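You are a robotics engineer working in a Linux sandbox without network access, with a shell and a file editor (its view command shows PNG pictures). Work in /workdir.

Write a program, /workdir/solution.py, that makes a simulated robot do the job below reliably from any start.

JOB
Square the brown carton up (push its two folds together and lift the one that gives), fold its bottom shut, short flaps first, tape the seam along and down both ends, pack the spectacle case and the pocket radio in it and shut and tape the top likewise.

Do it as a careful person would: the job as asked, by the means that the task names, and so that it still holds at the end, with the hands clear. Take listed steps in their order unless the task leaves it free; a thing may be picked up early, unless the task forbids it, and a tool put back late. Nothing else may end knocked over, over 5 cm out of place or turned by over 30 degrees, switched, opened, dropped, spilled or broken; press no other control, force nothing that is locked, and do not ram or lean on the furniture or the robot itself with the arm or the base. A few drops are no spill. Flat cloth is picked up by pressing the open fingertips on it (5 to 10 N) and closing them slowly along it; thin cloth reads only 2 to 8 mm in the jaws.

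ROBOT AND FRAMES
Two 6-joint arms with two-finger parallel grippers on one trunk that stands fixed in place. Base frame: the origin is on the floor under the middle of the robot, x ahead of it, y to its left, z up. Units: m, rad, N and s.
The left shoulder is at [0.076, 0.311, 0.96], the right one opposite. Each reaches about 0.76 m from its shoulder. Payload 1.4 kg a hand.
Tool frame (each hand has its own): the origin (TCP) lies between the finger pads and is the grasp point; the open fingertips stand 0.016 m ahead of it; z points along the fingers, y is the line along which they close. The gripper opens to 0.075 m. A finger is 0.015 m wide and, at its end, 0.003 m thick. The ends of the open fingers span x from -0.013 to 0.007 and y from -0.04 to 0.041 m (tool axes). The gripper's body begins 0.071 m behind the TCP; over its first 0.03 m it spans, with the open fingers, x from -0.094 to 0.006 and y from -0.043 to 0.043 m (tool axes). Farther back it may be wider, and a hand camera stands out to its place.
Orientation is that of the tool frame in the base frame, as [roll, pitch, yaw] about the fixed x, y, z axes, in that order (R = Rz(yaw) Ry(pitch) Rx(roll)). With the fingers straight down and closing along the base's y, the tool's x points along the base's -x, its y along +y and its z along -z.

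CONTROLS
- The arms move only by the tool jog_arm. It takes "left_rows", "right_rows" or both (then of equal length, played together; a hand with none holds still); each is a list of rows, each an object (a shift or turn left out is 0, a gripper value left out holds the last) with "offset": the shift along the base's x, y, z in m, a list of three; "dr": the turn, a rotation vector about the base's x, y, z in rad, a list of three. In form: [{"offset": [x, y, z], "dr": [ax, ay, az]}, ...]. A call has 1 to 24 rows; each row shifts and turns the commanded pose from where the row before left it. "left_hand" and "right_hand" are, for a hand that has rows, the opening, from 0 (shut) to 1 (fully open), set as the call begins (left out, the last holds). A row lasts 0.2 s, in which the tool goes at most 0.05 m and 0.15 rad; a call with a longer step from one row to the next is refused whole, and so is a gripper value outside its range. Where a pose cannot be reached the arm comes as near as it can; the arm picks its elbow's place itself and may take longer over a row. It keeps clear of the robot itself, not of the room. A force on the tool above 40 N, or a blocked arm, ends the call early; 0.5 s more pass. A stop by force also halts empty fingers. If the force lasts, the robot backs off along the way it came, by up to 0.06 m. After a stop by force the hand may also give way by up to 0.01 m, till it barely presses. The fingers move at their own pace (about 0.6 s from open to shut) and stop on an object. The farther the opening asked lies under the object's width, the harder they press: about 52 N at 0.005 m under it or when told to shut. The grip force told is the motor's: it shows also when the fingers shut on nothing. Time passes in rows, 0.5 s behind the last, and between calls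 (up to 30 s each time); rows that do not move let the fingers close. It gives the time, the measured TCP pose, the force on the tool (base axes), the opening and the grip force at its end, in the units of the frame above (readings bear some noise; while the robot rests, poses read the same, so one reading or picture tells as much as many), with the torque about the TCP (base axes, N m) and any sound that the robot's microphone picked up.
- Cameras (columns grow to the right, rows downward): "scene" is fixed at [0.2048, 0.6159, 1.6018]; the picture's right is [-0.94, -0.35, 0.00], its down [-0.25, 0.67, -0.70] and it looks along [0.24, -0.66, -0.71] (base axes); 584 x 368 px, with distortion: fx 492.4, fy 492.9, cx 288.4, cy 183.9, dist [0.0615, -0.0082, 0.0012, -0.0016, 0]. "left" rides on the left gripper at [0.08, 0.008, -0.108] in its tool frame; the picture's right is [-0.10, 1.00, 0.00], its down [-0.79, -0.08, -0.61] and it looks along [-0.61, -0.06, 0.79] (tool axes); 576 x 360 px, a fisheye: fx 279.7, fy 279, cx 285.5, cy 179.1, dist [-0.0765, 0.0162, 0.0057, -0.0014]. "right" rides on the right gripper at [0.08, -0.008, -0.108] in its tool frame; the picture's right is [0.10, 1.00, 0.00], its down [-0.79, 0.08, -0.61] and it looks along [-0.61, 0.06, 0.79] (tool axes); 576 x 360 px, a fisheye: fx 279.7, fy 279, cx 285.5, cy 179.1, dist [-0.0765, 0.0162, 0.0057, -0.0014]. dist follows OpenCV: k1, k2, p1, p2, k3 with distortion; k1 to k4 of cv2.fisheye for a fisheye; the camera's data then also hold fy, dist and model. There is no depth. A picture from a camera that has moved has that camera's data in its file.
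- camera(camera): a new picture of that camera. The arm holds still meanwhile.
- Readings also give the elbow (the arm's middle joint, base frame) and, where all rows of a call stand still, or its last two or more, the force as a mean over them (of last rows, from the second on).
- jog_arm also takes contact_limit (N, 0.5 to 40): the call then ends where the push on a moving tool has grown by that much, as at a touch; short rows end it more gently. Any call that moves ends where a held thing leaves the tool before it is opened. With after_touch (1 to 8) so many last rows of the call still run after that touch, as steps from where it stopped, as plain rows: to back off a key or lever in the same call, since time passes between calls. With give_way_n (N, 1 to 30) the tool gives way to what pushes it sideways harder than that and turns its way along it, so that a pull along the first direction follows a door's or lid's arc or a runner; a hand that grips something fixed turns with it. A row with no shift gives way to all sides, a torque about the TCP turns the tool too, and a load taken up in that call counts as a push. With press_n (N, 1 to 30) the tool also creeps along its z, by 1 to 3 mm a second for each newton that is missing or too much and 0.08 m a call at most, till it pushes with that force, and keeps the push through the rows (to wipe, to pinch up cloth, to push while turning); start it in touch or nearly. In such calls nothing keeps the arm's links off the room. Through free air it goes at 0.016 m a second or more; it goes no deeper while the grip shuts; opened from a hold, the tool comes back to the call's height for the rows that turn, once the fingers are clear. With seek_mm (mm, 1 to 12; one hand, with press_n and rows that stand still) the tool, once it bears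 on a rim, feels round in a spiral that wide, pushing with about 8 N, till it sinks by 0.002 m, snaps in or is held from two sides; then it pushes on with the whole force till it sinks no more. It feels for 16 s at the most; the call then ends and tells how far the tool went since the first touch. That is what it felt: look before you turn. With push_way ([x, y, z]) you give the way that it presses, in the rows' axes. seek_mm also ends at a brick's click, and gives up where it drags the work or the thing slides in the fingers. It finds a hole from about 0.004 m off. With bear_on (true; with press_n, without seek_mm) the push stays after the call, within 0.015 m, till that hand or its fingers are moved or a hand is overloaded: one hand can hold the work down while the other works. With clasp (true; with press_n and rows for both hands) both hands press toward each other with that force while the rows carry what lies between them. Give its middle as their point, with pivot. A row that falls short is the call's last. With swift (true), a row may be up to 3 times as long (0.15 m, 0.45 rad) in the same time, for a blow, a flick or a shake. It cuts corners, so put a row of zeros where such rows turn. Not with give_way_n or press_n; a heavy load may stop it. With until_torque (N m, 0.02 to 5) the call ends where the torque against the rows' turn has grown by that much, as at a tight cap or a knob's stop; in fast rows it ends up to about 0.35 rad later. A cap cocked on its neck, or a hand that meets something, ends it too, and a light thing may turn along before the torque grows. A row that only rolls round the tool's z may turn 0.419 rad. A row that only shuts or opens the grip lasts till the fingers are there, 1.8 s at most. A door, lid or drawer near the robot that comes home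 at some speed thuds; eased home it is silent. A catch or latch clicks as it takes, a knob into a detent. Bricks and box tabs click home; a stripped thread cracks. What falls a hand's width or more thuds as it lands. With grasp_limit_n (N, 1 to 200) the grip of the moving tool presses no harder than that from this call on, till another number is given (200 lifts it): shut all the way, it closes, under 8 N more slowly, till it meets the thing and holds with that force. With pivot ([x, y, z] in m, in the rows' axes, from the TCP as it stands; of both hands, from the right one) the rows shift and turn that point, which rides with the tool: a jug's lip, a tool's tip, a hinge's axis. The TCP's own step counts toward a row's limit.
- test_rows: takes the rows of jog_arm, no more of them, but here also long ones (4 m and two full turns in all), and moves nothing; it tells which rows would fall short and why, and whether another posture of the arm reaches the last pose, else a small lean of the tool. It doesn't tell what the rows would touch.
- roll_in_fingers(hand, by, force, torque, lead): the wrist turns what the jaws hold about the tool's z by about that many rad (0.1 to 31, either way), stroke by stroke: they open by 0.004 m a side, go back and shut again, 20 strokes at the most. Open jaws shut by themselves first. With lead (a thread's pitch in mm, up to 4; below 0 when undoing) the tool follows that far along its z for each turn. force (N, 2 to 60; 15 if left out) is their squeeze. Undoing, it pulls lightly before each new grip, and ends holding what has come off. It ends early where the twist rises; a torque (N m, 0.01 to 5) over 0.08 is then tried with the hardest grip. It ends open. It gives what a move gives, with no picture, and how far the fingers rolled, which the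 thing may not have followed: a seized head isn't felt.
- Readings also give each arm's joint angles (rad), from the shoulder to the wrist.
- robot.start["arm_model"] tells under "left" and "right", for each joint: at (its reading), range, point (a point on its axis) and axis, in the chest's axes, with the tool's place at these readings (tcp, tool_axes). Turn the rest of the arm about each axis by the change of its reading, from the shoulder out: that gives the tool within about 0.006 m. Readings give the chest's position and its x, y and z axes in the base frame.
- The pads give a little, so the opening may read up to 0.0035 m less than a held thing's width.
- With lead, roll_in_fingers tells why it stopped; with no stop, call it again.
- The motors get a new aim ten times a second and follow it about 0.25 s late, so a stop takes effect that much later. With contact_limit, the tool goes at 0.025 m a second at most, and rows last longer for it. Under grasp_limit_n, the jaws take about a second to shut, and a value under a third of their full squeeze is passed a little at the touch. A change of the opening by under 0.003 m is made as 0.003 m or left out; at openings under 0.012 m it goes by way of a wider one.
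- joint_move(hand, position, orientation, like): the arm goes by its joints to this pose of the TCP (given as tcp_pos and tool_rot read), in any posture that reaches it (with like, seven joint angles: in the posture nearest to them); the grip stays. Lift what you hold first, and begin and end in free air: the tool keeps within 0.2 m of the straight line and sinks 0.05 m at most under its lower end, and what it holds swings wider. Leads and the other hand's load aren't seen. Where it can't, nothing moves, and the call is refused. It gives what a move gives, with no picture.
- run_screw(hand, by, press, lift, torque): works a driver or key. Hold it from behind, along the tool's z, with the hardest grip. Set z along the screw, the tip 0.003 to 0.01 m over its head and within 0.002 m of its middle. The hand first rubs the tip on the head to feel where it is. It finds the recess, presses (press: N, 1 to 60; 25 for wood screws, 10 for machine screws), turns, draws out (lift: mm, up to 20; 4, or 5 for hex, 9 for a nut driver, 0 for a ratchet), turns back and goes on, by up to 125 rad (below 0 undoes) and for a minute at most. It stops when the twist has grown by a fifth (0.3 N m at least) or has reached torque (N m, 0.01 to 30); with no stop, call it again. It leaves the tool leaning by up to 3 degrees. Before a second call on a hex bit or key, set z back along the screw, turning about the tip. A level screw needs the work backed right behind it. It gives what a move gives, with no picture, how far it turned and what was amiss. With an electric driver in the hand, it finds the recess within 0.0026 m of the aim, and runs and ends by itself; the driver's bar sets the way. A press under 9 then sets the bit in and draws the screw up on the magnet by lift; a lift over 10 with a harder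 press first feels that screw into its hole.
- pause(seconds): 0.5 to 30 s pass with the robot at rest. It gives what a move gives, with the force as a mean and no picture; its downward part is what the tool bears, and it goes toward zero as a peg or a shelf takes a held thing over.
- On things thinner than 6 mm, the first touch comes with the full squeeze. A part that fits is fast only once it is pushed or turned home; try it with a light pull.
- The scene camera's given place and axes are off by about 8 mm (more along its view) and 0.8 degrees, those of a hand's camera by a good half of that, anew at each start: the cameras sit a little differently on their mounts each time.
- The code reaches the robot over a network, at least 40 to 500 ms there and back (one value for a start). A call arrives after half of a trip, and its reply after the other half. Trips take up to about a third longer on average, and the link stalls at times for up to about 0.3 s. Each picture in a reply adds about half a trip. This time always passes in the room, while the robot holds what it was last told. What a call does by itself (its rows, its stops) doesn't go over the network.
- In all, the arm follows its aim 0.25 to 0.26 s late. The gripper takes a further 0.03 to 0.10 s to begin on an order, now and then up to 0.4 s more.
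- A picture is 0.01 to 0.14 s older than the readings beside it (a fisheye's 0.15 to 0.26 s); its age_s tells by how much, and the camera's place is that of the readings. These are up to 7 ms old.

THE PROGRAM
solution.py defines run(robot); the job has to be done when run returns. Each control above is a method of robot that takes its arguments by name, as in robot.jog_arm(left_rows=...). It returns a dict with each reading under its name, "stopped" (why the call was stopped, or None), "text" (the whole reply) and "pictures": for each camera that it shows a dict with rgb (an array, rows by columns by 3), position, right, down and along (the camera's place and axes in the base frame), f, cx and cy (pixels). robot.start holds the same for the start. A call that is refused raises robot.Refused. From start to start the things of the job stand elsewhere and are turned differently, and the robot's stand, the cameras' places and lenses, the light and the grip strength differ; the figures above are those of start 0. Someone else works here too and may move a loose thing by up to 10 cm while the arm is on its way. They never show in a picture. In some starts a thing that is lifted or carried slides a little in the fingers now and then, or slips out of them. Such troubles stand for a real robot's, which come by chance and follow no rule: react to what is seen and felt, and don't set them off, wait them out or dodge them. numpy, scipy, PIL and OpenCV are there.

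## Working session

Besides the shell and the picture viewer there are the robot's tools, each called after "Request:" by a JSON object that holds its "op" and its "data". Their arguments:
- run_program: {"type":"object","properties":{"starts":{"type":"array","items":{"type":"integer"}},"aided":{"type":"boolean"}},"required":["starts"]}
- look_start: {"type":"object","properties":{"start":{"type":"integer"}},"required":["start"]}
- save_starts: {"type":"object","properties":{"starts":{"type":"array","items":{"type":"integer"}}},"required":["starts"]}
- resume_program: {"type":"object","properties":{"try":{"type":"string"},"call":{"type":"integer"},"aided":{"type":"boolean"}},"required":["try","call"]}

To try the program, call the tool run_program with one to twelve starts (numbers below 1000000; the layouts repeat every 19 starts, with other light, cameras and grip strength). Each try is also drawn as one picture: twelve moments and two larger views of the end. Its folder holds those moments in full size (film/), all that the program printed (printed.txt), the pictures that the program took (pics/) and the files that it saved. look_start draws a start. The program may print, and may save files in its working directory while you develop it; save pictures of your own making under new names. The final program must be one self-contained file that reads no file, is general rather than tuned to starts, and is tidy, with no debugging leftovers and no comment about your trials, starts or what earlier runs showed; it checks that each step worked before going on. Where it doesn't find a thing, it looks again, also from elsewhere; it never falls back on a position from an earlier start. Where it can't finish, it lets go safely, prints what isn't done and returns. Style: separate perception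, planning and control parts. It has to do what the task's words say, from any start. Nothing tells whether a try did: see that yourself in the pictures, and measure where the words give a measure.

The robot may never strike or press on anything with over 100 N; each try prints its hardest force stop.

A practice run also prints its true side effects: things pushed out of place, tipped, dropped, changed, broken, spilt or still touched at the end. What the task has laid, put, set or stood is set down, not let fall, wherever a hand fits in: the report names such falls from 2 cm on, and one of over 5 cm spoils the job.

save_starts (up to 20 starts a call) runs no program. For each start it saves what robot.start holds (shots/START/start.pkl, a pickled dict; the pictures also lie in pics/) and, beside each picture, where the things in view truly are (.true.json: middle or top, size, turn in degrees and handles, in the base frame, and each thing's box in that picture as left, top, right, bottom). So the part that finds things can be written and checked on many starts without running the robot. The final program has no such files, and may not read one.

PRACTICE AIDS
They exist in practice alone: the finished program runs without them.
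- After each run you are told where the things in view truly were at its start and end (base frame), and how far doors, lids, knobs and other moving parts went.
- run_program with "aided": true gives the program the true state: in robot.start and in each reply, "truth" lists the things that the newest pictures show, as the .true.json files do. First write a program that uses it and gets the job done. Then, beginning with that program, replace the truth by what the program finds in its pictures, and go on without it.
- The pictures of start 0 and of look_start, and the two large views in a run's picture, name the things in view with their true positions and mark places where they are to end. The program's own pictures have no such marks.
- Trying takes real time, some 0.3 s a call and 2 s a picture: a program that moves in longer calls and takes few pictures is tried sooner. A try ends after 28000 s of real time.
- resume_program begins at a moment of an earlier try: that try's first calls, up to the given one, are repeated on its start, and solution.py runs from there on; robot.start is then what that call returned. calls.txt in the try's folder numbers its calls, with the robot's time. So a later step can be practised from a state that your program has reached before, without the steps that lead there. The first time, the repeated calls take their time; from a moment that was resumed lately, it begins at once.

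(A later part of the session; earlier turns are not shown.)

View /tmp/ends.png

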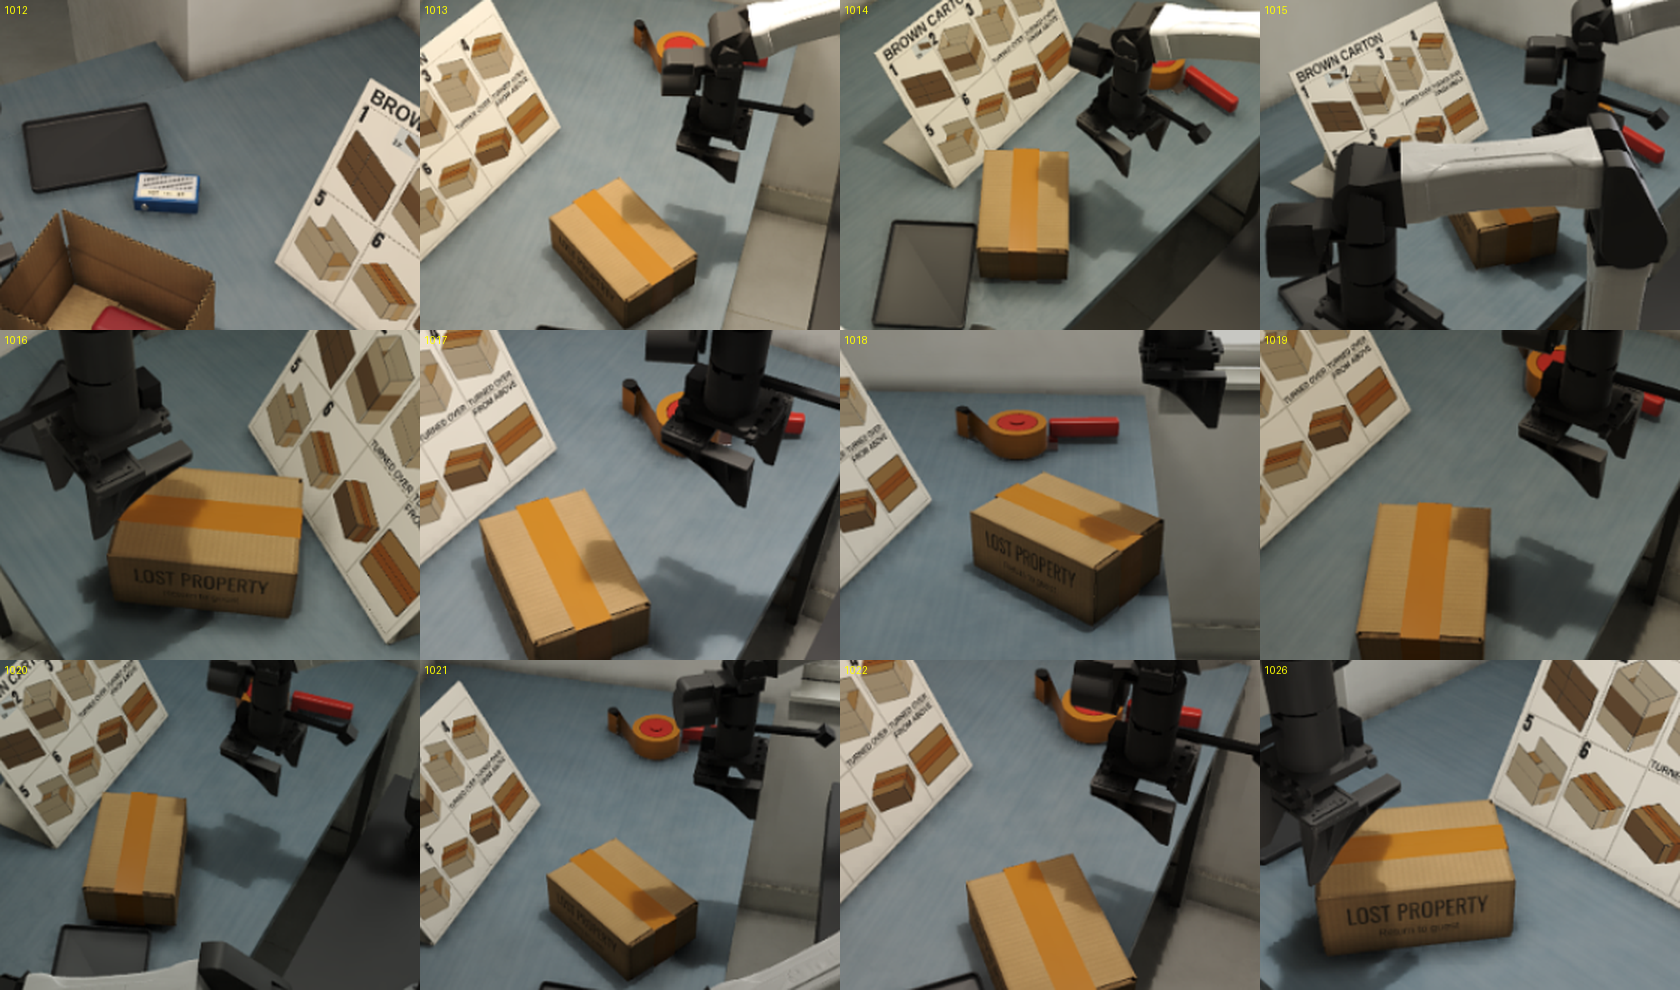

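View /workdir/runs/122_start1012/film.png

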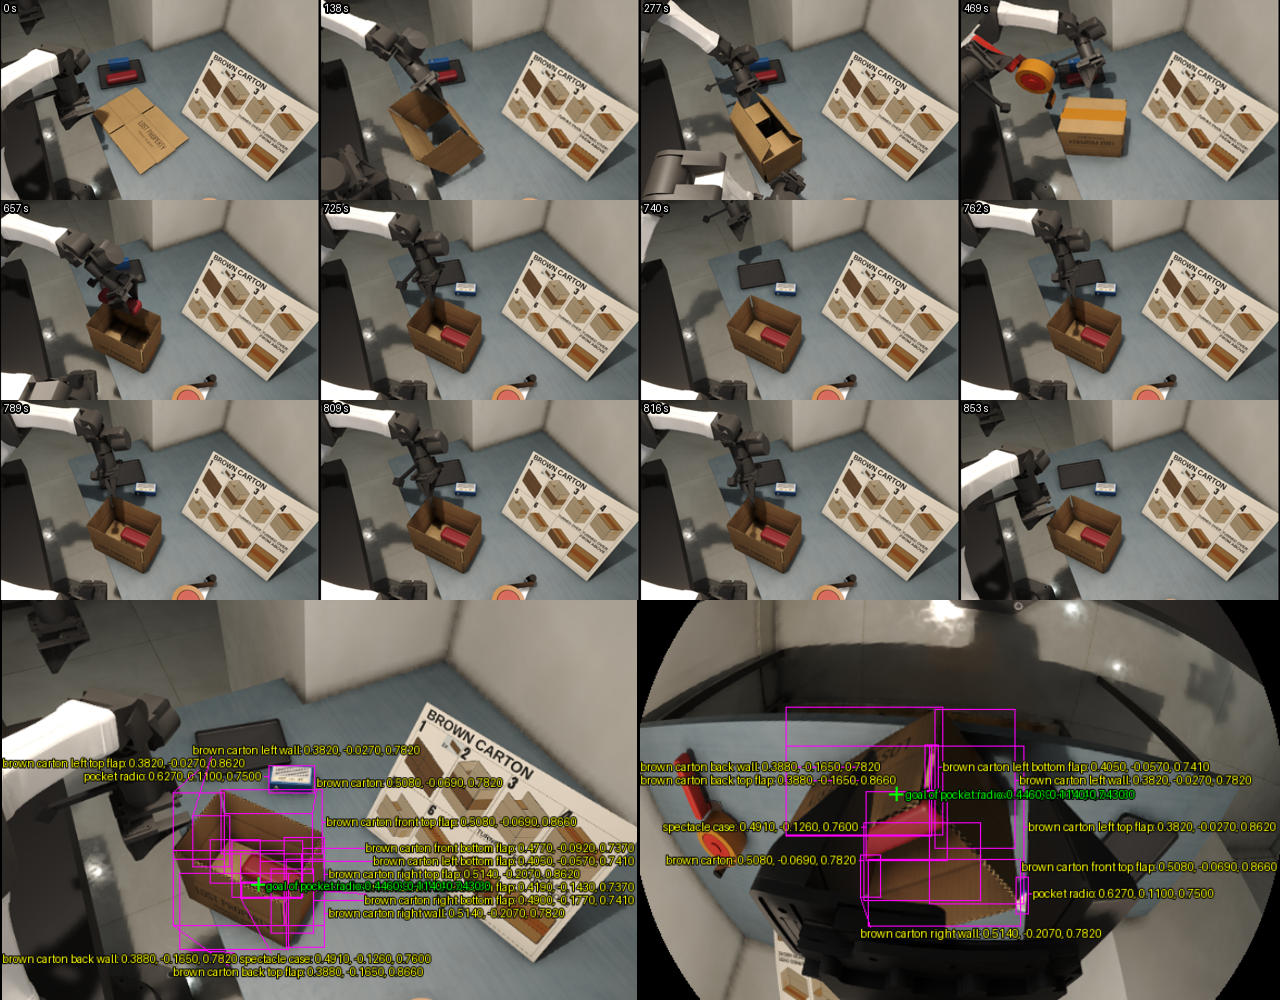

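```bash
cd /workdir/dev/src; wc -l *; grep -n "^class \|^def \|^    def " 3_things* 4_perception* | head -150
```

```text
   147 1_geometry.py
   105 2_robot.py
   349 3_things.py
   338 4_perception.py
   841 5_planning.py
   295 6_control.py
   584 7_skills.py
   236 8_job.py
  2895 total
3_things.py:13:class Thing:
3_things.py:28:    def place(self):
3_things.py:32:    def along(self):
3_things.py:36:    def across(self):
3_things.py:40:    def axes(self):
3_things.py:43:    def at(self, place, yaw):
3_things.py:46:    def toward(self, other, share):
3_things.py:49:    def apart(self, other):
3_things.py:53:    def varied(self, by):
3_things.py:56:    def hull(self):
3_things.py:59:    def fallen(self):
3_things.py:64:def lattice(xs, ys, z):
3_things.py:68:def ring(half_x, half_y, z):
3_things.py:74:class Carton(Thing):
3_things.py:88:    def leeway(self):
3_things.py:92:    def varied(self, by):
3_things.py:95:    def probes(self):
3_things.py:100:    def axes(self):
3_things.py:104:    def depth(self):
3_things.py:109:    def centre(self):
3_things.py:114:    def top(self):
3_things.py:117:    def folded(self, angles):
3_things.py:121:    def holds(self, thing):
3_things.py:125:    def hinge(self, wall):
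3_things.py:132:    def flap(self, wall, angle, mouth=1):
3_things.py:138:    def on_flap(self, wall, angle, reach, side=0.0):
3_things.py:144:    def own_parts(self):
3_things.py:157:    def parts(self):
3_things.py:160:    def hull(self):
3_things.py:168:class Item(Thing):
3_things.py:176:    def centre(self):
3_things.py:180:    def axes(self):
3_things.py:184:    def own_spheres(cls):
3_things.py:193:    def own_parts(cls):
3_things.py:196:    def parts(self):
3_things.py:199:    def probes(self):
3_things.py:203:    def fallen(self):
3_things.py:207:class Case(Item):
3_things.py:211:class Radio(Item):
3_things.py:216:class FlatRadio(Item):
3_things.py:221:class Tray(Thing):
3_things.py:226:    def centre(self):
3_things.py:229:    def parts(self):
3_things.py:232:    def probes(self):
3_things.py:235:    def carries(self, item, there):
3_things.py:241:class Leaflet(Thing):
3_things.py:245:    def parts(self):
3_things.py:249:    def probes(self):
3_things.py:260:class Gun(Thing):
3_things.py:272:    def centre(self):
3_things.py:276:    def own_parts(cls):
3_things.py:282:    def own_spheres(cls):
3_things.py:288:    def parts(self):
3_things.py:291:    def probes(self):
3_things.py:297:    def hull(self):
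3_things.py:303:class Held:
3_things.py:307:    def __init__(self, kind, centre, axes):
3_things.py:310:    def varied(self, by):
3_things.py:313:    def parts(self):
3_things.py:317:class World:
3_things.py:323:    def __init__(self):
3_things.py:327:    def carton(self):
3_things.py:331:    def items(self):
3_things.py:334:    def put(self, thing, *otherwise):
3_things.py:337:    def without(self, *names):
3_things.py:342:    def obstacles(self, *without):
3_things.py:345:    def surroundings(self, *without):
4_perception.py:4:def ramp(value, low, high):
4_perception.py:8:class View:
4_perception.py:14:    def __init__(self, name, picture, joints, robot, tint):
4_perception.py:38:    def shadow_of(self, spheres):
4_perception.py:48:    def table_tint(self, features):
4_perception.py:56:    def place(self):
4_perception.py:59:    def project(self, points, error=None):
4_perception.py:74:    def shade(self, colour, pixels):
4_perception.py:77:    def hits(self, points, boxes, share=np.inf):
4_perception.py:88:def sample(image, pixels):
4_perception.py:98:def core_of(thing):
4_perception.py:103:def edge_marks(boxes):
4_perception.py:115:def mark_points(boxes, numbers, places):
4_perception.py:123:def match_outline(view, thing, marks, screens, reach):
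4_perception.py:153:def mount_shift(hand, views):
4_perception.py:160:    def pixels(points, shift=ZERO):
4_perception.py:177:def likeness(views, probes, poses, screens=()):
4_perception.py:192:def search(views, thing, spread, screens=()):
4_perception.py:194:    def rate(poses):
4_perception.py:209:def align(view, things):
4_perception.py:213:    def score(turn):
4_perception.py:221:def table_edge(views, start, inward, aside):
4_perception.py:229:def taped_spots(views, carton):
4_perception.py:242:class Sighting(namedtuple('Sighting', 'thing agreement doubt lesson')):
4_perception.py:246:    def worth(self):
4_perception.py:250:class Calibration:
4_perception.py:259:    def __init__(self):
4_perception.py:263:    def offsets(self, hand):
4_perception.py:266:    def camera_errors(self, view, states):
4_perception.py:274:    def correct(self, view):
4_perception.py:278:    def fit(self, views, things, screens, reaches=(10, 7, 5, 3, 3)):
4_perception.py:307:    def learn(self, sighting):
4_perception.py:313:    def linearise(self, views, things, marks, screens, slots, x, reach):
```

```bash
cd /workdir/dev/src; cat 3_things*
```

```text
# ======================================================================================================================
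# The things' models
# ======================================================================================================================
CARD = 0.0033
HALF_LENGTH, HALF_WIDTH, HALF_HEIGHT, FLAP = 0.11, 0.075, 0.0456, 0.0764
END, SIDE, RIM = HALF_LENGTH + CARD, HALF_WIDTH + CARD, HALF_HEIGHT + CARD
LEFT, RIGHT, NEAR, FAR = range(4)
OUTWARD = np.array([(-1.0, 0, 0), (1.0, 0, 0), (0, -1.0, 0), (0, 1.0, 0)])
HINGE_HEIGHT = np.array([0.0416, 0.0416, HALF_HEIGHT, HALF_HEIGHT])


@dataclass(frozen=True)
class Thing:
    """Something on the table. It is made of boxes (`parts`) with rounded edges and shows in one `colour`.

    `leeway` is how far each of its parameters may be off, `roaming` how far round its place it is sought. `probes` are
    points in its own level frame, each set with the colour that it shows; `HUB` is the middle of the most striking.
    `PLAIN` is about the share of its outline that shows in its colour.
    """
    x: float
    y: float
    yaw: float

    HUB, PLAIN, rounding = ZERO, 1.0, 0.0
    leeway, roaming = (0.05, 0.05, 20.0), (0.12, 0.12, 35)

    @property
    def place(self):
        return np.array([self.x, self.y, 0.0])

    @property
    def along(self):
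        return heading(self.yaw)

    @property
    def across(self):
        return heading(self.yaw + 90)

    @property
    def axes(self):
        return yawed(self.yaw)

    def at(self, place, yaw):
        return replace(self, x=place[0], y=place[1], yaw=yaw)

    def toward(self, other, share):
        return self.at(self.place + share * (other.place - self.place), self.yaw + share * (other.yaw - self.yaw))

    def apart(self, other):
        """How far the other lies from this one, a degree of turn counting as two millimetres."""
        return np.hypot(norm(other.place - self.place), 0.002 * (other.yaw - self.yaw))

    def varied(self, by):
        return replace(self, x=self.x + by[0], y=self.y + by[1], yaw=self.yaw + by[2])

    def hull(self):
        return self.parts()

    def fallen(self):
        """The other states that the thing may be in after it has slipped out of the fingers here."""
        return ()


def lattice(xs, ys, z):
    return np.array([(x, y, z) for x in xs for y in ys])


def ring(half_x, half_y, z):
    return np.vstack([lattice(np.linspace(-half_x, half_x, 7), (-half_y, half_y), z),
                      lattice((-half_x, half_x), np.linspace(-half_y, half_y, 6)[1:-1], z)])


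@dataclass(frozen=True)
class Carton(Thing):
    """The carton, standing or lying on a long wall with one mouth toward the robot.

    Its x axis runs along it to the right, its z axis out of the upper (or near) mouth. `corner` is the angle between
    its walls, `flaps` are the angles by which the flaps of that mouth are folded in, `shut` tells of the other mouth.
    """
    lying: bool = True
    corner: float = 90.0
    flaps: tuple = (0.0, 0.0, 0.0, 0.0)
    shut: bool = False

    name, colour = 'carton', 'brown'

    @property
    def leeway(self):
        corner = 0.1 if self.shut else 12.0 if self.lying and self.corner > 6 else 2.0
        return (0.05, 0.05, 20.0, corner) + (1.0 if self.lying else 10.0,) * 4

    def varied(self, by):
        return replace(super().varied(by), corner=self.corner + by[3], flaps=tuple(np.add(self.flaps, by[4:])))

    def probes(self):
        corners = lattice((-0.85, 0, 0.85), (-0.88, 0, 0.88), 0)
        return [(np.vstack([b.centre + corners * b.half @ b.axes.T for b in self.at(ZERO, 0).parts()]), 'brown')]

    @property
    def axes(self):
        return yawed(self.yaw) @ about(0, np.pi / 2 * self.lying)

    @property
    def depth(self):
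        """From the middle to the lower (or far) end."""
        return RIM if self.shut else HALF_HEIGHT + FLAP

    @property
    def centre(self):
        standing = CARD + HALF_WIDTH * sin(self.corner) if self.lying else self.depth
        return self.place + (TABLE + standing) * UP

    @property
    def top(self):
        return self.centre + RIM * UP

    def folded(self, angles):
        """The carton with some of its flaps, given by wall, at other angles."""
        return replace(self, flaps=tuple(angles.get(wall, angle) for wall, angle in enumerate(self.flaps)))

    def holds(self, thing):
        along, across, _ = np.abs((thing.place - self.place) @ self.axes)
        return not self.lying and along < HALF_LENGTH and across < HALF_WIDTH

    def hinge(self, wall):
        """The middle of a wall's inner face and that face's outward normal, in the carton's own frame."""
        slant = np.array([cos(self.corner), sin(self.corner), 0.0])
        if wall in (NEAR, FAR):
            return OUTWARD[wall][1] * HALF_WIDTH * slant, OUTWARD[wall]
        return OUTWARD[wall] * HALF_LENGTH, OUTWARD[wall][0] * np.cross(slant, UP)

    def flap(self, wall, angle, mouth=1):
        """A flap's hinge, its direction from there and its outer face's normal, in the carton's own frame."""
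        middle, out = self.hinge(wall)
        way = mouth * UP * cos(angle) - out * sin(angle)
        return middle + mouth * HINGE_HEIGHT[wall] * UP, way, out * cos(angle) + mouth * UP * sin(angle)

    def on_flap(self, wall, angle, reach, side=0.0):
        """A point on a flap's outer face, `reach` from the hinge and `side` along it, and the face's normal."""
        hinge, way, normal = self.flap(wall, angle)
        point = hinge + reach * way + CARD * normal + side * np.array([wall >= NEAR, wall < NEAR, 0])
        return self.centre + self.axes @ point, self.axes @ normal

    def own_parts(self):
        """For each wall: the wall, its upper flap and its lower one."""
        boxes = []
        for wall in range(4):
            middle, out = self.hinge(wall)
            half = HALF_WIDTH if wall < NEAR else HALF_LENGTH
            boxes.append(Box(middle + out * CARD / 2, frame(out, UP), np.array([HINGE_HEIGHT[wall], half, CARD / 2])))
            for mouth, angle in ((1, self.flaps[wall]), (-1, 90 * self.shut)):
                hinge, way, normal = self.flap(wall, angle, mouth)
                boxes.append(Box(hinge + way * FLAP / 2 + normal * CARD / 2, frame(normal, way),
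                                 np.array([FLAP / 2, half - 0.002, CARD / 2])))
        return boxes

    def parts(self):
        return placed(self.own_parts(), self.centre, self.axes)

    def hull(self):
        rise = HALF_HEIGHT + CARD + FLAP * max(cos(min(self.flaps)), 0)
        half = np.array([END + HALF_WIDTH * abs(cos(self.corner)), HALF_WIDTH * sin(self.corner) + CARD,
                         (rise + self.depth) / 2])
        return placed([Box((rise - self.depth) / 2 * UP, np.eye(3), half)], self.centre, self.axes)


@dataclass(frozen=True)
class Item(Thing):
    """A block-shaped thing that stands on a surface at height `base`; its x axis is its long one."""
    base: float = TABLE + 0.004
    lean: float = 0.0

    WEIGHT, SQUEEZE, MASS_CENTRE, roaming = 1.2, 25, ZERO, (0.2, 0.2, 90)

    @property
    def centre(self):
        return self.place + (self.base + self.half[2]) * UP

    @property
    def axes(self):
        return yawed(self.yaw) @ about(0, np.radians(self.lean))

    @classmethod
    def own_spheres(cls):
        """Spheres round the item, and round where it may droop to in the fingers."""
        radius = min(cls.half[1:])
        length, width, height = np.subtract(cls.half, radius)
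        xs, ys = np.linspace(-length, length, 4), np.unique([-width, width])
        centres = np.vstack([lattice(xs, ys, height), lattice(xs, ys, -height - 0.04)])
        return np.column_stack([centres, np.full(len(centres), radius)])

    @classmethod
    def own_parts(cls):
        return [Box(ZERO, np.eye(3), np.array(cls.half))]

    def parts(self):
        return placed(self.own_parts(), self.centre, self.axes)

    def probes(self):
        layers = [lattice(np.linspace(-0.88, 0.88, 9), (-0.6, 0, 0.6), level) * self.half for level in (2, 0.8)]
        return [(layer + (self.base - 0.4 * self.rounding) * UP, self.colour) for layer in layers]

    def fallen(self):
        return [kind(self.x, self.y, self.yaw) for kind in Item.__subclasses__() if kind.name == self.name]


class Case(Item):
    name, colour, half, rounding, width = 'spectacle case', 'red', (0.075, 0.026, 0.018), 0.0115, 0.052


class Radio(Item):
    name, colour, half, rounding, width = 'pocket radio', 'blue', (0.05, 0.015, 0.0285), 0.004, 0.03
    PLAIN = 0.82


class FlatRadio(Item):
    name, colour, half, rounding, width = 'pocket radio', 'blue', (0.05, 0.0285, 0.015), 0.004, 0.057
    PLAIN = 0.82


class Tray(Thing):
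    """The shallow tray in which the items lie. Its x axis is its long one; `width` is that of its rim."""
    name, colour, width, PLAIN = 'tray', 'black', 0.004, 0.88

    @property
    def centre(self):
        return self.place + (TABLE + 0.007) * UP

    def parts(self):
        return [Box(self.centre, self.axes, np.array([0.11, 0.08, 0.007]))]

    def probes(self):
        return [(ring(0.103, 0.073, TABLE + 0.01), 'dark'), (ring(0.123, 0.093, TABLE + 0.005), 'table')]

    def carries(self, item, there):
        """Where an item in the tray is when the tray has been moved to another place."""
        turn = there.yaw - self.yaw
        return item.at(there.place + yawed(turn) @ (item.place - self.place), item.yaw + turn)


class Leaflet(Thing):
    """The folded sheet that stands behind the work like a tent; its origin is the middle of its front foot."""
    name = 'leaflet'

    def parts(self):
        face = Box(np.array([0, 0.052, TABLE + 0.131]), about(0, np.radians(-20)), np.array([0.21, 0.004, 0.141]))
        return placed([face, span((-0.21, 0.09, TABLE), (0.21, 0.193, TABLE + 0.265))], self.place, yawed(self.yaw))

    def probes(self):
        def on_face(xs, rises):
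            return np.array([(x, 0.364 * rise, TABLE + rise) for x in xs for rise in rises])

        margin = [on_face(np.linspace(-0.2, 0.2, 11), [0.008]), on_face((-0.202, 0.202), np.linspace(0.03, 0.24, 6))]
        columns = np.add.outer((-0.145, -0.045, 0.055, 0.155), (-0.01, 0.01)).ravel()
        drawings = on_face(columns, (0.055, 0.07, 0.16, 0.175))
        beside = [lattice(np.linspace(-0.2, 0.2, 11), [-0.015], TABLE), lattice((-0.23, 0.23), (0, 0.04, 0.08), TABLE)]
        return [(np.vstack(margin), 'paper'), (drawings, 'brown'), (np.vstack(beside), 'worktop')]


class Gun(Thing):
    """The tape gun on its side. Its origin is where it is gripped, its x axis runs along the handle to the roller."""
    name, colour, rounding, width = 'tape gun', 'warm', 0.001, 0.022

    HEIGHT, WEIGHT, SQUEEZE = 0.021, 5.0, 200
    ROLL, ROLL_RADIUS = np.array([0.111, 0.027, 0.009]), 0.053
    ROLLER, ROLLER_RADIUS = np.array([0.216, -0.032, 0.008]), 0.012
    MASS_CENTRE, HUB, roaming = np.array([0.085, 0.018, 0.008]), ROLL, (0.15, 0.15, 180)
    HANDLE = span((-0.079, -0.011, -0.007), (0.043, 0.011, 0.023))
    RUN = Box(np.array([0.184, 0.003, 0.008]), yawed(-62), np.array([0.054, 0.0012, 0.024]))

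    @property
    def centre(self):
        return self.place + (TABLE + self.HEIGHT) * UP

    @classmethod
    def own_parts(cls):
        """The handle, the tape's run to the roller, and the roll as a twelve-sided prism."""
        half = np.array([cls.ROLL_RADIUS * 0.983, cls.ROLL_RADIUS * 0.263 + 0.002, 0.026])
        return [cls.HANDLE, cls.RUN] + [Box(cls.ROLL, yawed(a), half) for a in range(0, 180, 30)]

    @classmethod
    def own_spheres(cls):
        spheres = [(x, 0, z, 0.014) for x in (-0.068, -0.035, 0, 0.035) for z in (-0.004, 0.02)]
        spheres += [(*(cls.ROLL + 0.028 * heading(a)), 0.031) for a in range(0, 360, 60)]
        nose = ((0.216, -0.032), (0.193, -0.012), (0.17, -0.002))
        return np.array(spheres + [(x, y, z, 0.013) for x, y in nose for z in (-0.009, 0.025)])

    def parts(self):
        return placed(self.own_parts(), self.centre, self.axes)

    def probes(self):
        top = self.ROLL + (TABLE + self.HEIGHT + 0.026) * UP
        circle = np.array([heading(a) for a in range(0, 360, 30)])
        handle = lattice(np.linspace(-0.072, 0.036, 8), (-0.005, 0.005), TABLE + self.HEIGHT + 0.018)
        return [(np.vstack([handle, top + 0.022 * circle]), 'red'), (top + 0.044 * circle, 'brown')]

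    def hull(self):
        body = [self.HANDLE, Box(self.ROLL, np.eye(3), np.array([0.05, 0.05, 0.029])),
                span((0.14, -0.044, -0.021), (0.228, 0.01, 0.035))]
        return placed(body, self.centre, self.axes)


class Held:
    """A kind of thing between fingers that close along its y axis. It can slide there, and pivot about that axis."""
    colour, PLAIN, leeway = 'bright', 0.88, (0.01, 0.004, 0.008, 1.5, 10.0, 1.5)

    def __init__(self, kind, centre, axes):
        self.kind, self.centre, self.axes, self.rounding = kind, centre, axes, kind.rounding

    def varied(self, by):
        return Held(self.kind, self.centre + self.axes @ by[:3], self.axes @ turned(np.radians(by[3:])))

    def parts(self):
        return placed(self.kind.own_parts(), self.centre, self.axes)


class World:
    """What is known of the table: the things on it by name, its front and left edges, and the places to be kept free.

    After a move that may have failed, a thing has other states in which it may be, until it is seen again.
    """

    def __init__(self):
        self.things, self.otherwise, self.front, self.left, self.reserved = {}, {}, None, None, []

    @property
    def carton(self):
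        return self.things[Carton.name]

    @property
    def items(self):
        return [thing for thing in self.things.values() if isinstance(thing, Item)]

    def put(self, thing, *otherwise):
        self.things[thing.name], self.otherwise[thing.name] = thing, otherwise

    def without(self, *names):
        world = copy(self)
        world.things = {name: thing for name, thing in self.things.items() if name not in names}
        return world

    def obstacles(self, *without):
        return [box for thing in self.without(*without).things.values() for box in thing.hull()]

    def surroundings(self, *without):
        """All obstacles but the carton."""
        return self.obstacles(Carton.name, *without)
```

```bash
cd /workdir/dev/src; cat 4_perception.py
```

```text
# ======================================================================================================================
# Perception
# ======================================================================================================================
def ramp(value, low, high):
    return np.clip((value - low) / (high - low), 0, 1).astype(np.float32)


class View:
    """A picture, sorted into colours, with its camera. `error` is the shift and turn of the camera from its reading.

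    `joints` are those read at the arm that carries the camera, `robot` is spheres round both arms.
    """

    def __init__(self, name, picture, joints, robot, tint):
        self.name, self.lens, self.joints = name, picture, joints
        self.read_place = np.array(picture['position'], float)
        self.read_axes = frame(np.array(picture['along'], float), np.array(picture['right'], float))
        self.error = np.zeros(6)
        red, green, blue = np.moveaxis(np.log(cv2.GaussianBlur(np.float32(picture['rgb']), (0, 0), 0.7) + 4), -1, 0)
        features = np.stack([red - blue, (red + blue) / 2 - green, green], -1)
        self.tint = self.table_tint(features) if tint is None else tint
        warmth, redness, light = np.moveaxis(features - self.tint, -1, 0)
        is_red, smooth = ramp(redness, 0.1, 0.35), cv2.GaussianBlur(warmth, (0, 0), 1.5)
        brown, blue = ramp(warmth, 0.3, 0.7) * (1 - is_red), ramp(warmth, -0.15, -0.55)
        table = ramp(np.abs(smooth), 0.15, 0.09) * ramp(light, -0.9, -0.6) * (1 - is_red)
        grey = np.clip(1 - table - brown - blue - is_red, 0, 1)
        paper = ramp(smooth, 0.08, 0.16) * ramp(warmth, 0.65, 0.5) * ramp(light, -0.25, 0.05)
        self.colours = {'red': is_red, 'blue': blue, 'brown': brown, 'paper': paper, 'table': table,
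                        'worktop': table + brown, 'dark': grey * ramp(light, -0.1, -0.4),
                        'black': (grey + table) * ramp(light, -0.45, -1.3), 'warmth': np.float32(warmth),
                        'warm': np.maximum(ramp(warmth, 0.25, 0.6), is_red),
                        'bright': np.maximum(ramp(warmth, 0.4, 0.85), is_red)}
        rows, columns = np.indices(red.shape)
        within = np.hypot(columns - picture['cx'], rows - picture['cy']) < (278 if name in HANDS else np.inf)
        self.colours['seen'] = cv2.erode(np.float32(within), np.ones((5, 5)), borderValue=0)
        self.colours['clear'] = self.colours['seen'] * (1 - self.shadow_of(robot) * np.float32(grey > 0.4))

    def shadow_of(self, spheres):
        """Where in the picture the spheres may be, given a wide margin."""
        mask = np.zeros(self.lens['rgb'].shape[:2], np.float32)
        rays, radii = spheres[:, :3] - self.read_place, 1.35 * spheres[:, 3] + 0.01
        ahead = (norm(rays) > radii + 0.04) & (unit(rays) @ self.read_axes[:, 2] > 0.35)
        sizes = 1.15 * self.lens['f'] * radii / norm(rays)
        for (column, row), size in zip(self.project(spheres[ahead, :3]), sizes[ahead]):
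            cv2.circle(mask, (int(column), int(row)), int(size), 1, -1)
        return mask

    def table_tint(self, features):
        """The features of the table top: of the cooler part of what is seen in front of the robot."""
        x, y = np.meshgrid(np.linspace(0.36, 0.7, 40), np.linspace(-0.7, 0.3, 90))
        seen = sample(features, self.project(np.stack([x, y, 0 * x + TABLE], -1))).reshape(-1, 3)
        seen = seen[(seen[:, 2] > np.log(50)) & (seen[:, 0] > -0.5)]
        return np.median(seen[seen[:, 0] < np.percentile(seen[:, 0], 8) + 0.08], 0)

    @property
    def place(self):
        return self.read_place + self.error[:3]

    def project(self, points, error=None):
        error = self.error if error is None else error
        ray = (points - self.read_place - error[:3]) @ (turned(error[3:]) @ self.read_axes)
        k, off = self.lens['dist'], norm(ray[..., :2]) + 1e-9
        if self.lens['model'] == 'fisheye':
            angle = np.arctan2(off, ray[..., 2])
            flat = ray[..., :2] * (angle * np.polyval([*k[3::-1], 1], angle ** 2) / off)[..., None]
        else:
            flat = ray[..., :2] / np.maximum(ray[..., 2:], 0.01)
            square = (flat ** 2).sum(-1, keepdims=True)
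            decentring = np.array([k[3], k[2]])
            flat = flat * (np.polyval([k[4], k[1], k[0], 1], square) + 2 * (flat @ decentring)[..., None])
            flat = flat + square * decentring
        return flat * [self.lens['f'], self.lens['fy']] + [self.lens['cx'], self.lens['cy']]

    def shade(self, colour, pixels):
        return sample(self.colours[colour], pixels)

    def hits(self, points, boxes, share=np.inf):
        """Whether the rays toward the points meet a box, within that share of the way to the points."""
        hit = np.zeros(points.shape[:-1], bool)
        for box in boxes:
            start, way = (self.place - box.centre) @ box.axes, (points - self.place) @ box.axes + 1e-12
            a, b = (box.half - start) / way, (-box.half - start) / way
            enter, leave = np.minimum(a, b).max(-1), np.maximum(a, b).min(-1)
            hit |= (enter < leave) & (leave > 0) & (enter < share)
        return hit


def sample(image, pixels):
    pixels = np.asarray(pixels, np.float32)
    flat = np.zeros((-(-pixels.size // 2048) * 1024, 2), np.float32)
    flat[:pixels.size // 2] = pixels.reshape(-1, 2)
    if not len(flat):
        return np.zeros(pixels.shape[:-1] + image.shape[2:])
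    values = cv2.remap(image, flat.reshape(-1, 1024, 2), None, cv2.INTER_LINEAR).reshape(len(flat), -1)
    return values[:pixels.size // 2].reshape(pixels.shape[:-1] + image.shape[2:])


def core_of(thing):
    """The boxes that give the thing's shape when they are padded by its rounding."""
    return [Box(box.centre, box.axes, box.half - thing.rounding) for box in thing.parts()]


def edge_marks(boxes):
    """Points along the boxes' edges, as the number of the box, the place in it (-1 to 1) and the edge's axis."""
    marks = []
    for number, box in enumerate(boxes):
        for axis in range(3):
            count = int(box.half[axis] / 0.004)
            for a, b in ((-1, -1), (-1, 1), (1, -1), (1, 1)):
                marks += [(number, *np.roll([(2 * i + 1) / count - 1, a, b], axis), axis) for i in range(count)]
    marks = np.array(marks)
    return marks[:, 0].astype(int), marks[:, 1:4], marks[:, 4].astype(int)


def mark_points(boxes, numbers, places):
    centres, axes, halves = (np.array(part)[numbers] for part in zip(*boxes))
    return centres + np.einsum('nij,nj->ni', axes, halves * places)


Match = namedtuple('Match', 'marks normals pixels sought')


def match_outline(view, thing, marks, screens, reach):
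    """Seeks the thing's outline within `reach` pixels of where the model puts it; the boxes `screens` may hide it."""
    boxes, (numbers, places, edges) = core_of(thing), marks
    points = mark_points(boxes, numbers, places)
    ways = np.array([box.axes for box in boxes])[numbers, :, edges]
    aside = unit(np.cross(ways, points - view.place)) * norm(points - view.place)[:, None] / view.lens['f']
    aside *= np.where(view.hits(points + 0.3 * aside, boxes), -1, 1)[:, None]
    hit = view.hits(points + np.array([0.3, 2.5, 6, -2.0])[:, None, None] * aside, boxes)
    core, points = view.project(points), points + thing.rounding * unit(aside)
    pixels = view.project(points)
    chosen = np.flatnonzero(~hit[:3].any(0) & hit[3] & (view.shade('seen', pixels) > 0.5))
    chosen = chosen[~view.hits(points[chosen] + 3 * aside[chosen], screens, 0.98)]
    points, pixels, aside = points[chosen], pixels[chosen], aside[chosen]
    normals = unit(view.project(points + 0.001 * ways[chosen]) - pixels) @ np.array([[0, 1.0], [-1, 0]])
    normals *= np.sign(((view.project(points + aside) - pixels) * normals).sum(-1))[:, None]
    steps = np.arange(-reach - 3, reach + 4)
    profile = view.shade(thing.colour, pixels[:, None] + steps[:, None] * normals[:, None])
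    windows = np.lib.stride_tricks.sliding_window_view(profile, 7, axis=1)
    fall = windows @ np.array([1, 1, 1, 0, -1, -1, -1]) / 3
    best = np.argmax(fall - 0.25 * np.abs(steps[3:-3]) / reach, axis=1)
    window, fall = windows[np.arange(len(best)), best], fall[np.arange(len(best)), best]
    drops = np.maximum(-np.diff(window), 0) + 1e-6
    offset = best - reach + drops @ np.arange(-2.5, 3) / drops.sum(-1)
    found = pixels + offset[:, None] * normals
    beyond = found + 4 * normals
    clear = view.shade('clear', beyond) > 0.5
    good = (fall > 0.45) & clear
    return Match(chosen[good], normals[good], (found - pixels + core[chosen])[good], clear.sum())


def mount_shift(hand, views):
    """How far the hand's camera sits off its nominal place, in the tool frame, told by where it sees the open tips."""
    place, axes = camera_mount(hand)
    view, dark = views[0], np.min([view.colours['dark'] for view in views], 0)
    wedge = np.array([(0.002, 0.001, 0.016), (0.002, 0.003, 0.016), (-0.012, 0.004, 0.016), (0.004, 0.001, -0.01),
                      (-0.036, 0.001, -0.01), (-0.036, 0.01, -0.01), (0.004, 0.01, -0.01)])

    def pixels(points, shift=ZERO):
        return view.project(view.place + (points - place - shift) @ axes @ view.read_axes.T)

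    slopes, offsets = [np.eye(3) / 0.004], [ZERO]
    for side in (-1, 1):
        finger = (wedge + [0, OPEN / 2, 0]) * [1, side, 1]
        left, top = np.round(pixels(finger[0])).astype(int) - [16, 10]
        outline = cv2.convexHull(np.round((pixels(finger) - [left, top]) * 16).astype(np.int32))
        pattern = cv2.fillConvexPoly(np.zeros((36, 33), np.uint8), outline, 255, cv2.LINE_AA, 4).astype(np.float32)
        likeness = cv2.matchTemplate(dark[top - 24:top + 60, left - 26:left + 59], pattern, cv2.TM_CCOEFF_NORMED)
        _, best, _, found = cv2.minMaxLoc(likeness)
        if 0.8 < best < 0.995:
            slopes.append(np.array([pixels(finger[0], step) - pixels(finger[0]) for step in np.eye(3) / 1e3]).T * 1e3)
            offsets.append(np.subtract(found, [26, 24]))
    return np.linalg.lstsq(np.vstack(slopes), np.concatenate(offsets), rcond=None)[0]


def likeness(views, probes, poses, screens=()):
    """For rows of x, y and yaw: how well the probes show their colours, from -0.5 to 1, summed over the views.

    A view does not count against a place that the screens hide from it.
    """
    total = 0
    for points, colour in probes:
        world = points @ np.swapaxes(yawed(poses[:, 2]), 1, 2) + (poses * [1, 1, 0])[:, None]
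        for view in views:
            pixels = view.project(world)
            shown = (1.5 * view.shade(colour, pixels) - 0.5 * view.shade('clear', pixels)).sum(-1)
            total = total + np.where(view.hits(world.mean(1), screens, 1), np.maximum(shown, 0), shown)
    return total / sum(len(points) for points, _ in probes)


def search(views, thing, spread, screens=()):
    """Where about the views show the thing, given the spread of its x, y and yaw; and how well they show it there."""
    def rate(poses):
        return likeness(views, probes, poses, screens)

    probes, start = thing.probes(), np.array([thing.x, thing.y, thing.yaw])
    poses = start + np.array(spread) * np.random.default_rng(0).uniform(-1, 1, (int(300 + 2e4 * spread[0]), 3))
    poses[0] = start
    scores = rate(poses)
    tops = [maximise(rate, poses[k], [0.02, 0.02, 12], 48, 6) for k in np.argsort(-scores)[:3]]
    score, pose = max(tops, key=lambda top: top[0])
    yaws = pose[2] + spread[2] * np.linspace(-1, 1, 61)
    spun = np.column_stack([(pose + yawed(pose[2]) @ thing.HUB - yawed(yaws) @ thing.HUB)[:, :2], yaws])
    score, pose = maximise(rate, spun[np.argmax(rate(spun))], [0.008, 0.008, 4], 48, 4)
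    return (thing.at(pose, pose[2]), score) if score > 1.04 * scores[0] + 0.02 else (thing, scores[0])


def align(view, things):
    """Turns a camera that is not calibrated yet until it roughly sees the things where they are."""
    start = view.error.copy()

    def score(turn):
        view.error = start + np.r_[ZERO, turn]
        return sum(likeness([view], probes, pose)[0] for probes, pose in placed_probes) - 5 * turn @ turn

    placed_probes = [(thing.probes(), np.array([[thing.x, thing.y, thing.yaw]])) for thing in things]
    score(maximise(lambda turns: np.array([score(turn) for turn in turns]), ZERO, [0.035] * 3, 40, 5)[1])


def table_edge(views, start, inward, aside):
    """Where the table's colour begins on the way inward from a point, seen on a strip that reaches aside from there."""
    way = start + TABLE * UP + np.arange(0, 0.5, 0.004)[:, None] * inward
    points = way[:, None] + np.linspace(0, 1, 40)[:, None] * aside
    cover = sum(view.shade('worktop', view.project(points)).mean(1) for view in views)
    return way[4 + np.argmax(np.convolve(cover, [1, 1, 1, 1, 0, -1, -1, -1, -1], 'valid'))]


def taped_spots(views, carton):
    """For spots along a shut carton's seam: whether they are in view, and whether tape lies on both flaps there."""
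    own = lattice(np.linspace(-0.098, 0.098, 11), (-0.058, 0.058, -0.007, 0.007), RIM)
    points, seen, taped = (carton.centre + own @ carton.axes.T).reshape(-1, 4, 3), False, False
    for view in views:
        pixels = view.project(points)
        warmth = view.shade('warmth', pixels)
        open_view = ((view.shade('brown', pixels) > 0.3) & (view.shade('clear', pixels) > 0.5)).all(1)
        open_view &= unit(view.place - points[:, 0])[:, 2] > 0.3
        seen, taped = seen | open_view, taped | open_view & (warmth[:, 2:].min(1) - warmth[:, :2].mean(1) > 0.2)
    return seen, taped


class Sighting(namedtuple('Sighting', 'thing agreement doubt lesson')):
    """A fitted thing, the share of its outline that the pictures bear out, and how uncertain its place is."""

    @property
    def worth(self):
        return self.agreement * (self.doubt < (0.013 if self.agreement > 0.75 else 0.009))


class Calibration:
    """What the pictures have told of the errors of the readings.

    The state holds, for each arm, the offsets of its six joints and a shift, then the scene camera's shift and turn.
    """
    ARM_SPREAD = [0.01, 0.02, 0.025, 0.05, 0.03, 0.04, 0.004, 0.004, 0.004]
    SPREAD = np.array(2 * ARM_SPREAD + [0.01] * 3 + [0.012] * 3)
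    WOBBLE = np.array([0.002] * 3 + [0.007] * 3)

    def __init__(self):
        self.state, self.covariance = np.zeros(24), np.diag(self.SPREAD ** 2)
        self.mount = {hand: ZERO for hand in HANDS}

    def offsets(self, hand):
        return np.split(self.state[9 * HANDS.index(hand):][:9], [6])

    def camera_errors(self, view, states):
        if view.name not in HANDS:
            return states[:, 18:]
        arm, own = ARMS[view.name], states[:, 9 * HANDS.index(view.name):]
        (tcp, axes), (true_tcp, true_axes) = arm.pose(view.joints), arm.pose(view.joints + own[:, :6])
        place = true_tcp + own[:, 6:9] + true_axes @ ((view.read_place - tcp) @ axes + self.mount[view.name])
        return np.hstack([place - view.read_place, turn_between(axes, true_axes)])

    def correct(self, view):
        view.error = self.camera_errors(view, self.state[None])[0]
        return view

    def fit(self, views, things, screens, reaches=(10, 7, 5, 3, 3)):
        """Fits things and cameras to the outlines together. Gives the sightings."""
        spreads = [self.WOBBLE * (1 if view.name in HANDS else 0.1) for view in views] + [t.leeway for t in things]
        ends = np.cumsum([24] + [len(spread) for spread in spreads])
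        slots = [slice(a, b) for a, b in zip(ends, ends[1:])]
        prior = np.diag(np.r_[np.zeros(24), np.concatenate(spreads) ** -2.0])
        prior[:24, :24] = np.linalg.inv(self.covariance)
        marks = [edge_marks(core_of(thing)) for thing in things]
        x = np.zeros(ends[-1])
        for view, slot in zip(views, slots):
            x[slot] = view.error - self.camera_errors(view, self.state[None])[0]
        for reach in reaches:
            fitted = [thing.varied(x[slot]) for thing, slot in zip(things, slots[len(views):])]
            slopes, misses, sizes, owners, sought = self.linearise(views, fitted, marks, screens, slots, x, reach)
            step = 0 * x
            for _ in range(4):
                weights = 1 / (1 + ((misses + slopes @ step) / (reach / 3)) ** 2) / sizes ** 2
                information = slopes.T @ (slopes * weights[:, None]) + prior
                step = -np.linalg.solve(information, slopes.T @ (weights * misses) + prior @ x)
            x, misses = x + step, misses + slopes @ step
        covariance = np.linalg.inv(information)
        lesson, sightings = (self.state + x[:24], covariance[:24, :24]), []
        for number, (thing, slot) in enumerate(zip(things, slots[len(views):])):
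            borne_out = np.sum((owners == number) & (np.abs(misses) < 1.5 + 0.3 * sizes))
            agreement = borne_out / (sought[number] + 4) / thing.PLAIN
            doubt = np.sqrt(np.trace(covariance[slot, slot][:2, :2]))
            sightings.append(Sighting(thing.varied(x[slot]), agreement, doubt, lesson))
        return sightings

    def learn(self, sighting):
        """Keeps what a sighting tells of the errors, if the model and the pictures agree well."""
        if sighting.agreement > 0.7:
            self.state, covariance = sighting.lesson
            self.covariance = 0.97 * covariance + 0.03 * np.diag(self.SPREAD ** 2) / 4

    def linearise(self, views, things, marks, screens, slots, x, reach):
        """For all outline points that are found: the slopes of their misses, the misses, their scatter and owners."""
        rows, sought = [], np.zeros(len(things))
        shapes = [[core_of(thing.varied(step * 1e-3)) for step in np.diag(thing.leeway)] for thing in things]
        for view, view_slot in zip(views, slots):
            errors = self.camera_errors(view, self.state + x[:24] + np.vstack([np.zeros(24), 1e-5 * np.eye(24)]))
            view.error = errors[0] + x[view_slot]
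            for number, (thing, (numbers, places, _), slot) in enumerate(zip(things, marks, slots[len(views):])):
                others = screens + [box for other in things if other is not thing for box in other.hull()]
                match = match_outline(view, thing, marks[number], others, reach)
                sought[number] += match.sought

                def miss(boxes, error=0):
                    points = mark_points(boxes, numbers[match.marks], places[match.marks])
                    return ((view.project(points, view.error + error) - match.pixels) * match.normals).sum(-1)

                core = core_of(thing)
                here, slopes = miss(core), np.zeros((len(match.marks), len(x)))
                slopes[:, view_slot] = np.array([miss(core, step) - here for step in 1e-5 * np.eye(6)]).T / 1e-5
                slopes[:, :24] = slopes[:, view_slot] @ (errors[1:] - errors[0]).T / 1e-5
                slopes[:, slot] = np.array([miss(boxes) - here for boxes in shapes[number]]).T * 1e3 / thing.leeway
                size = 2 * np.hypot(0.6, 0.001 * view.lens['f'] / norm(thing.centre - view.place))
                rows.append((slopes, here, 0 * here + size, 0 * here + number))
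        return *(np.concatenate(part) for part in zip(*rows)), sought
```

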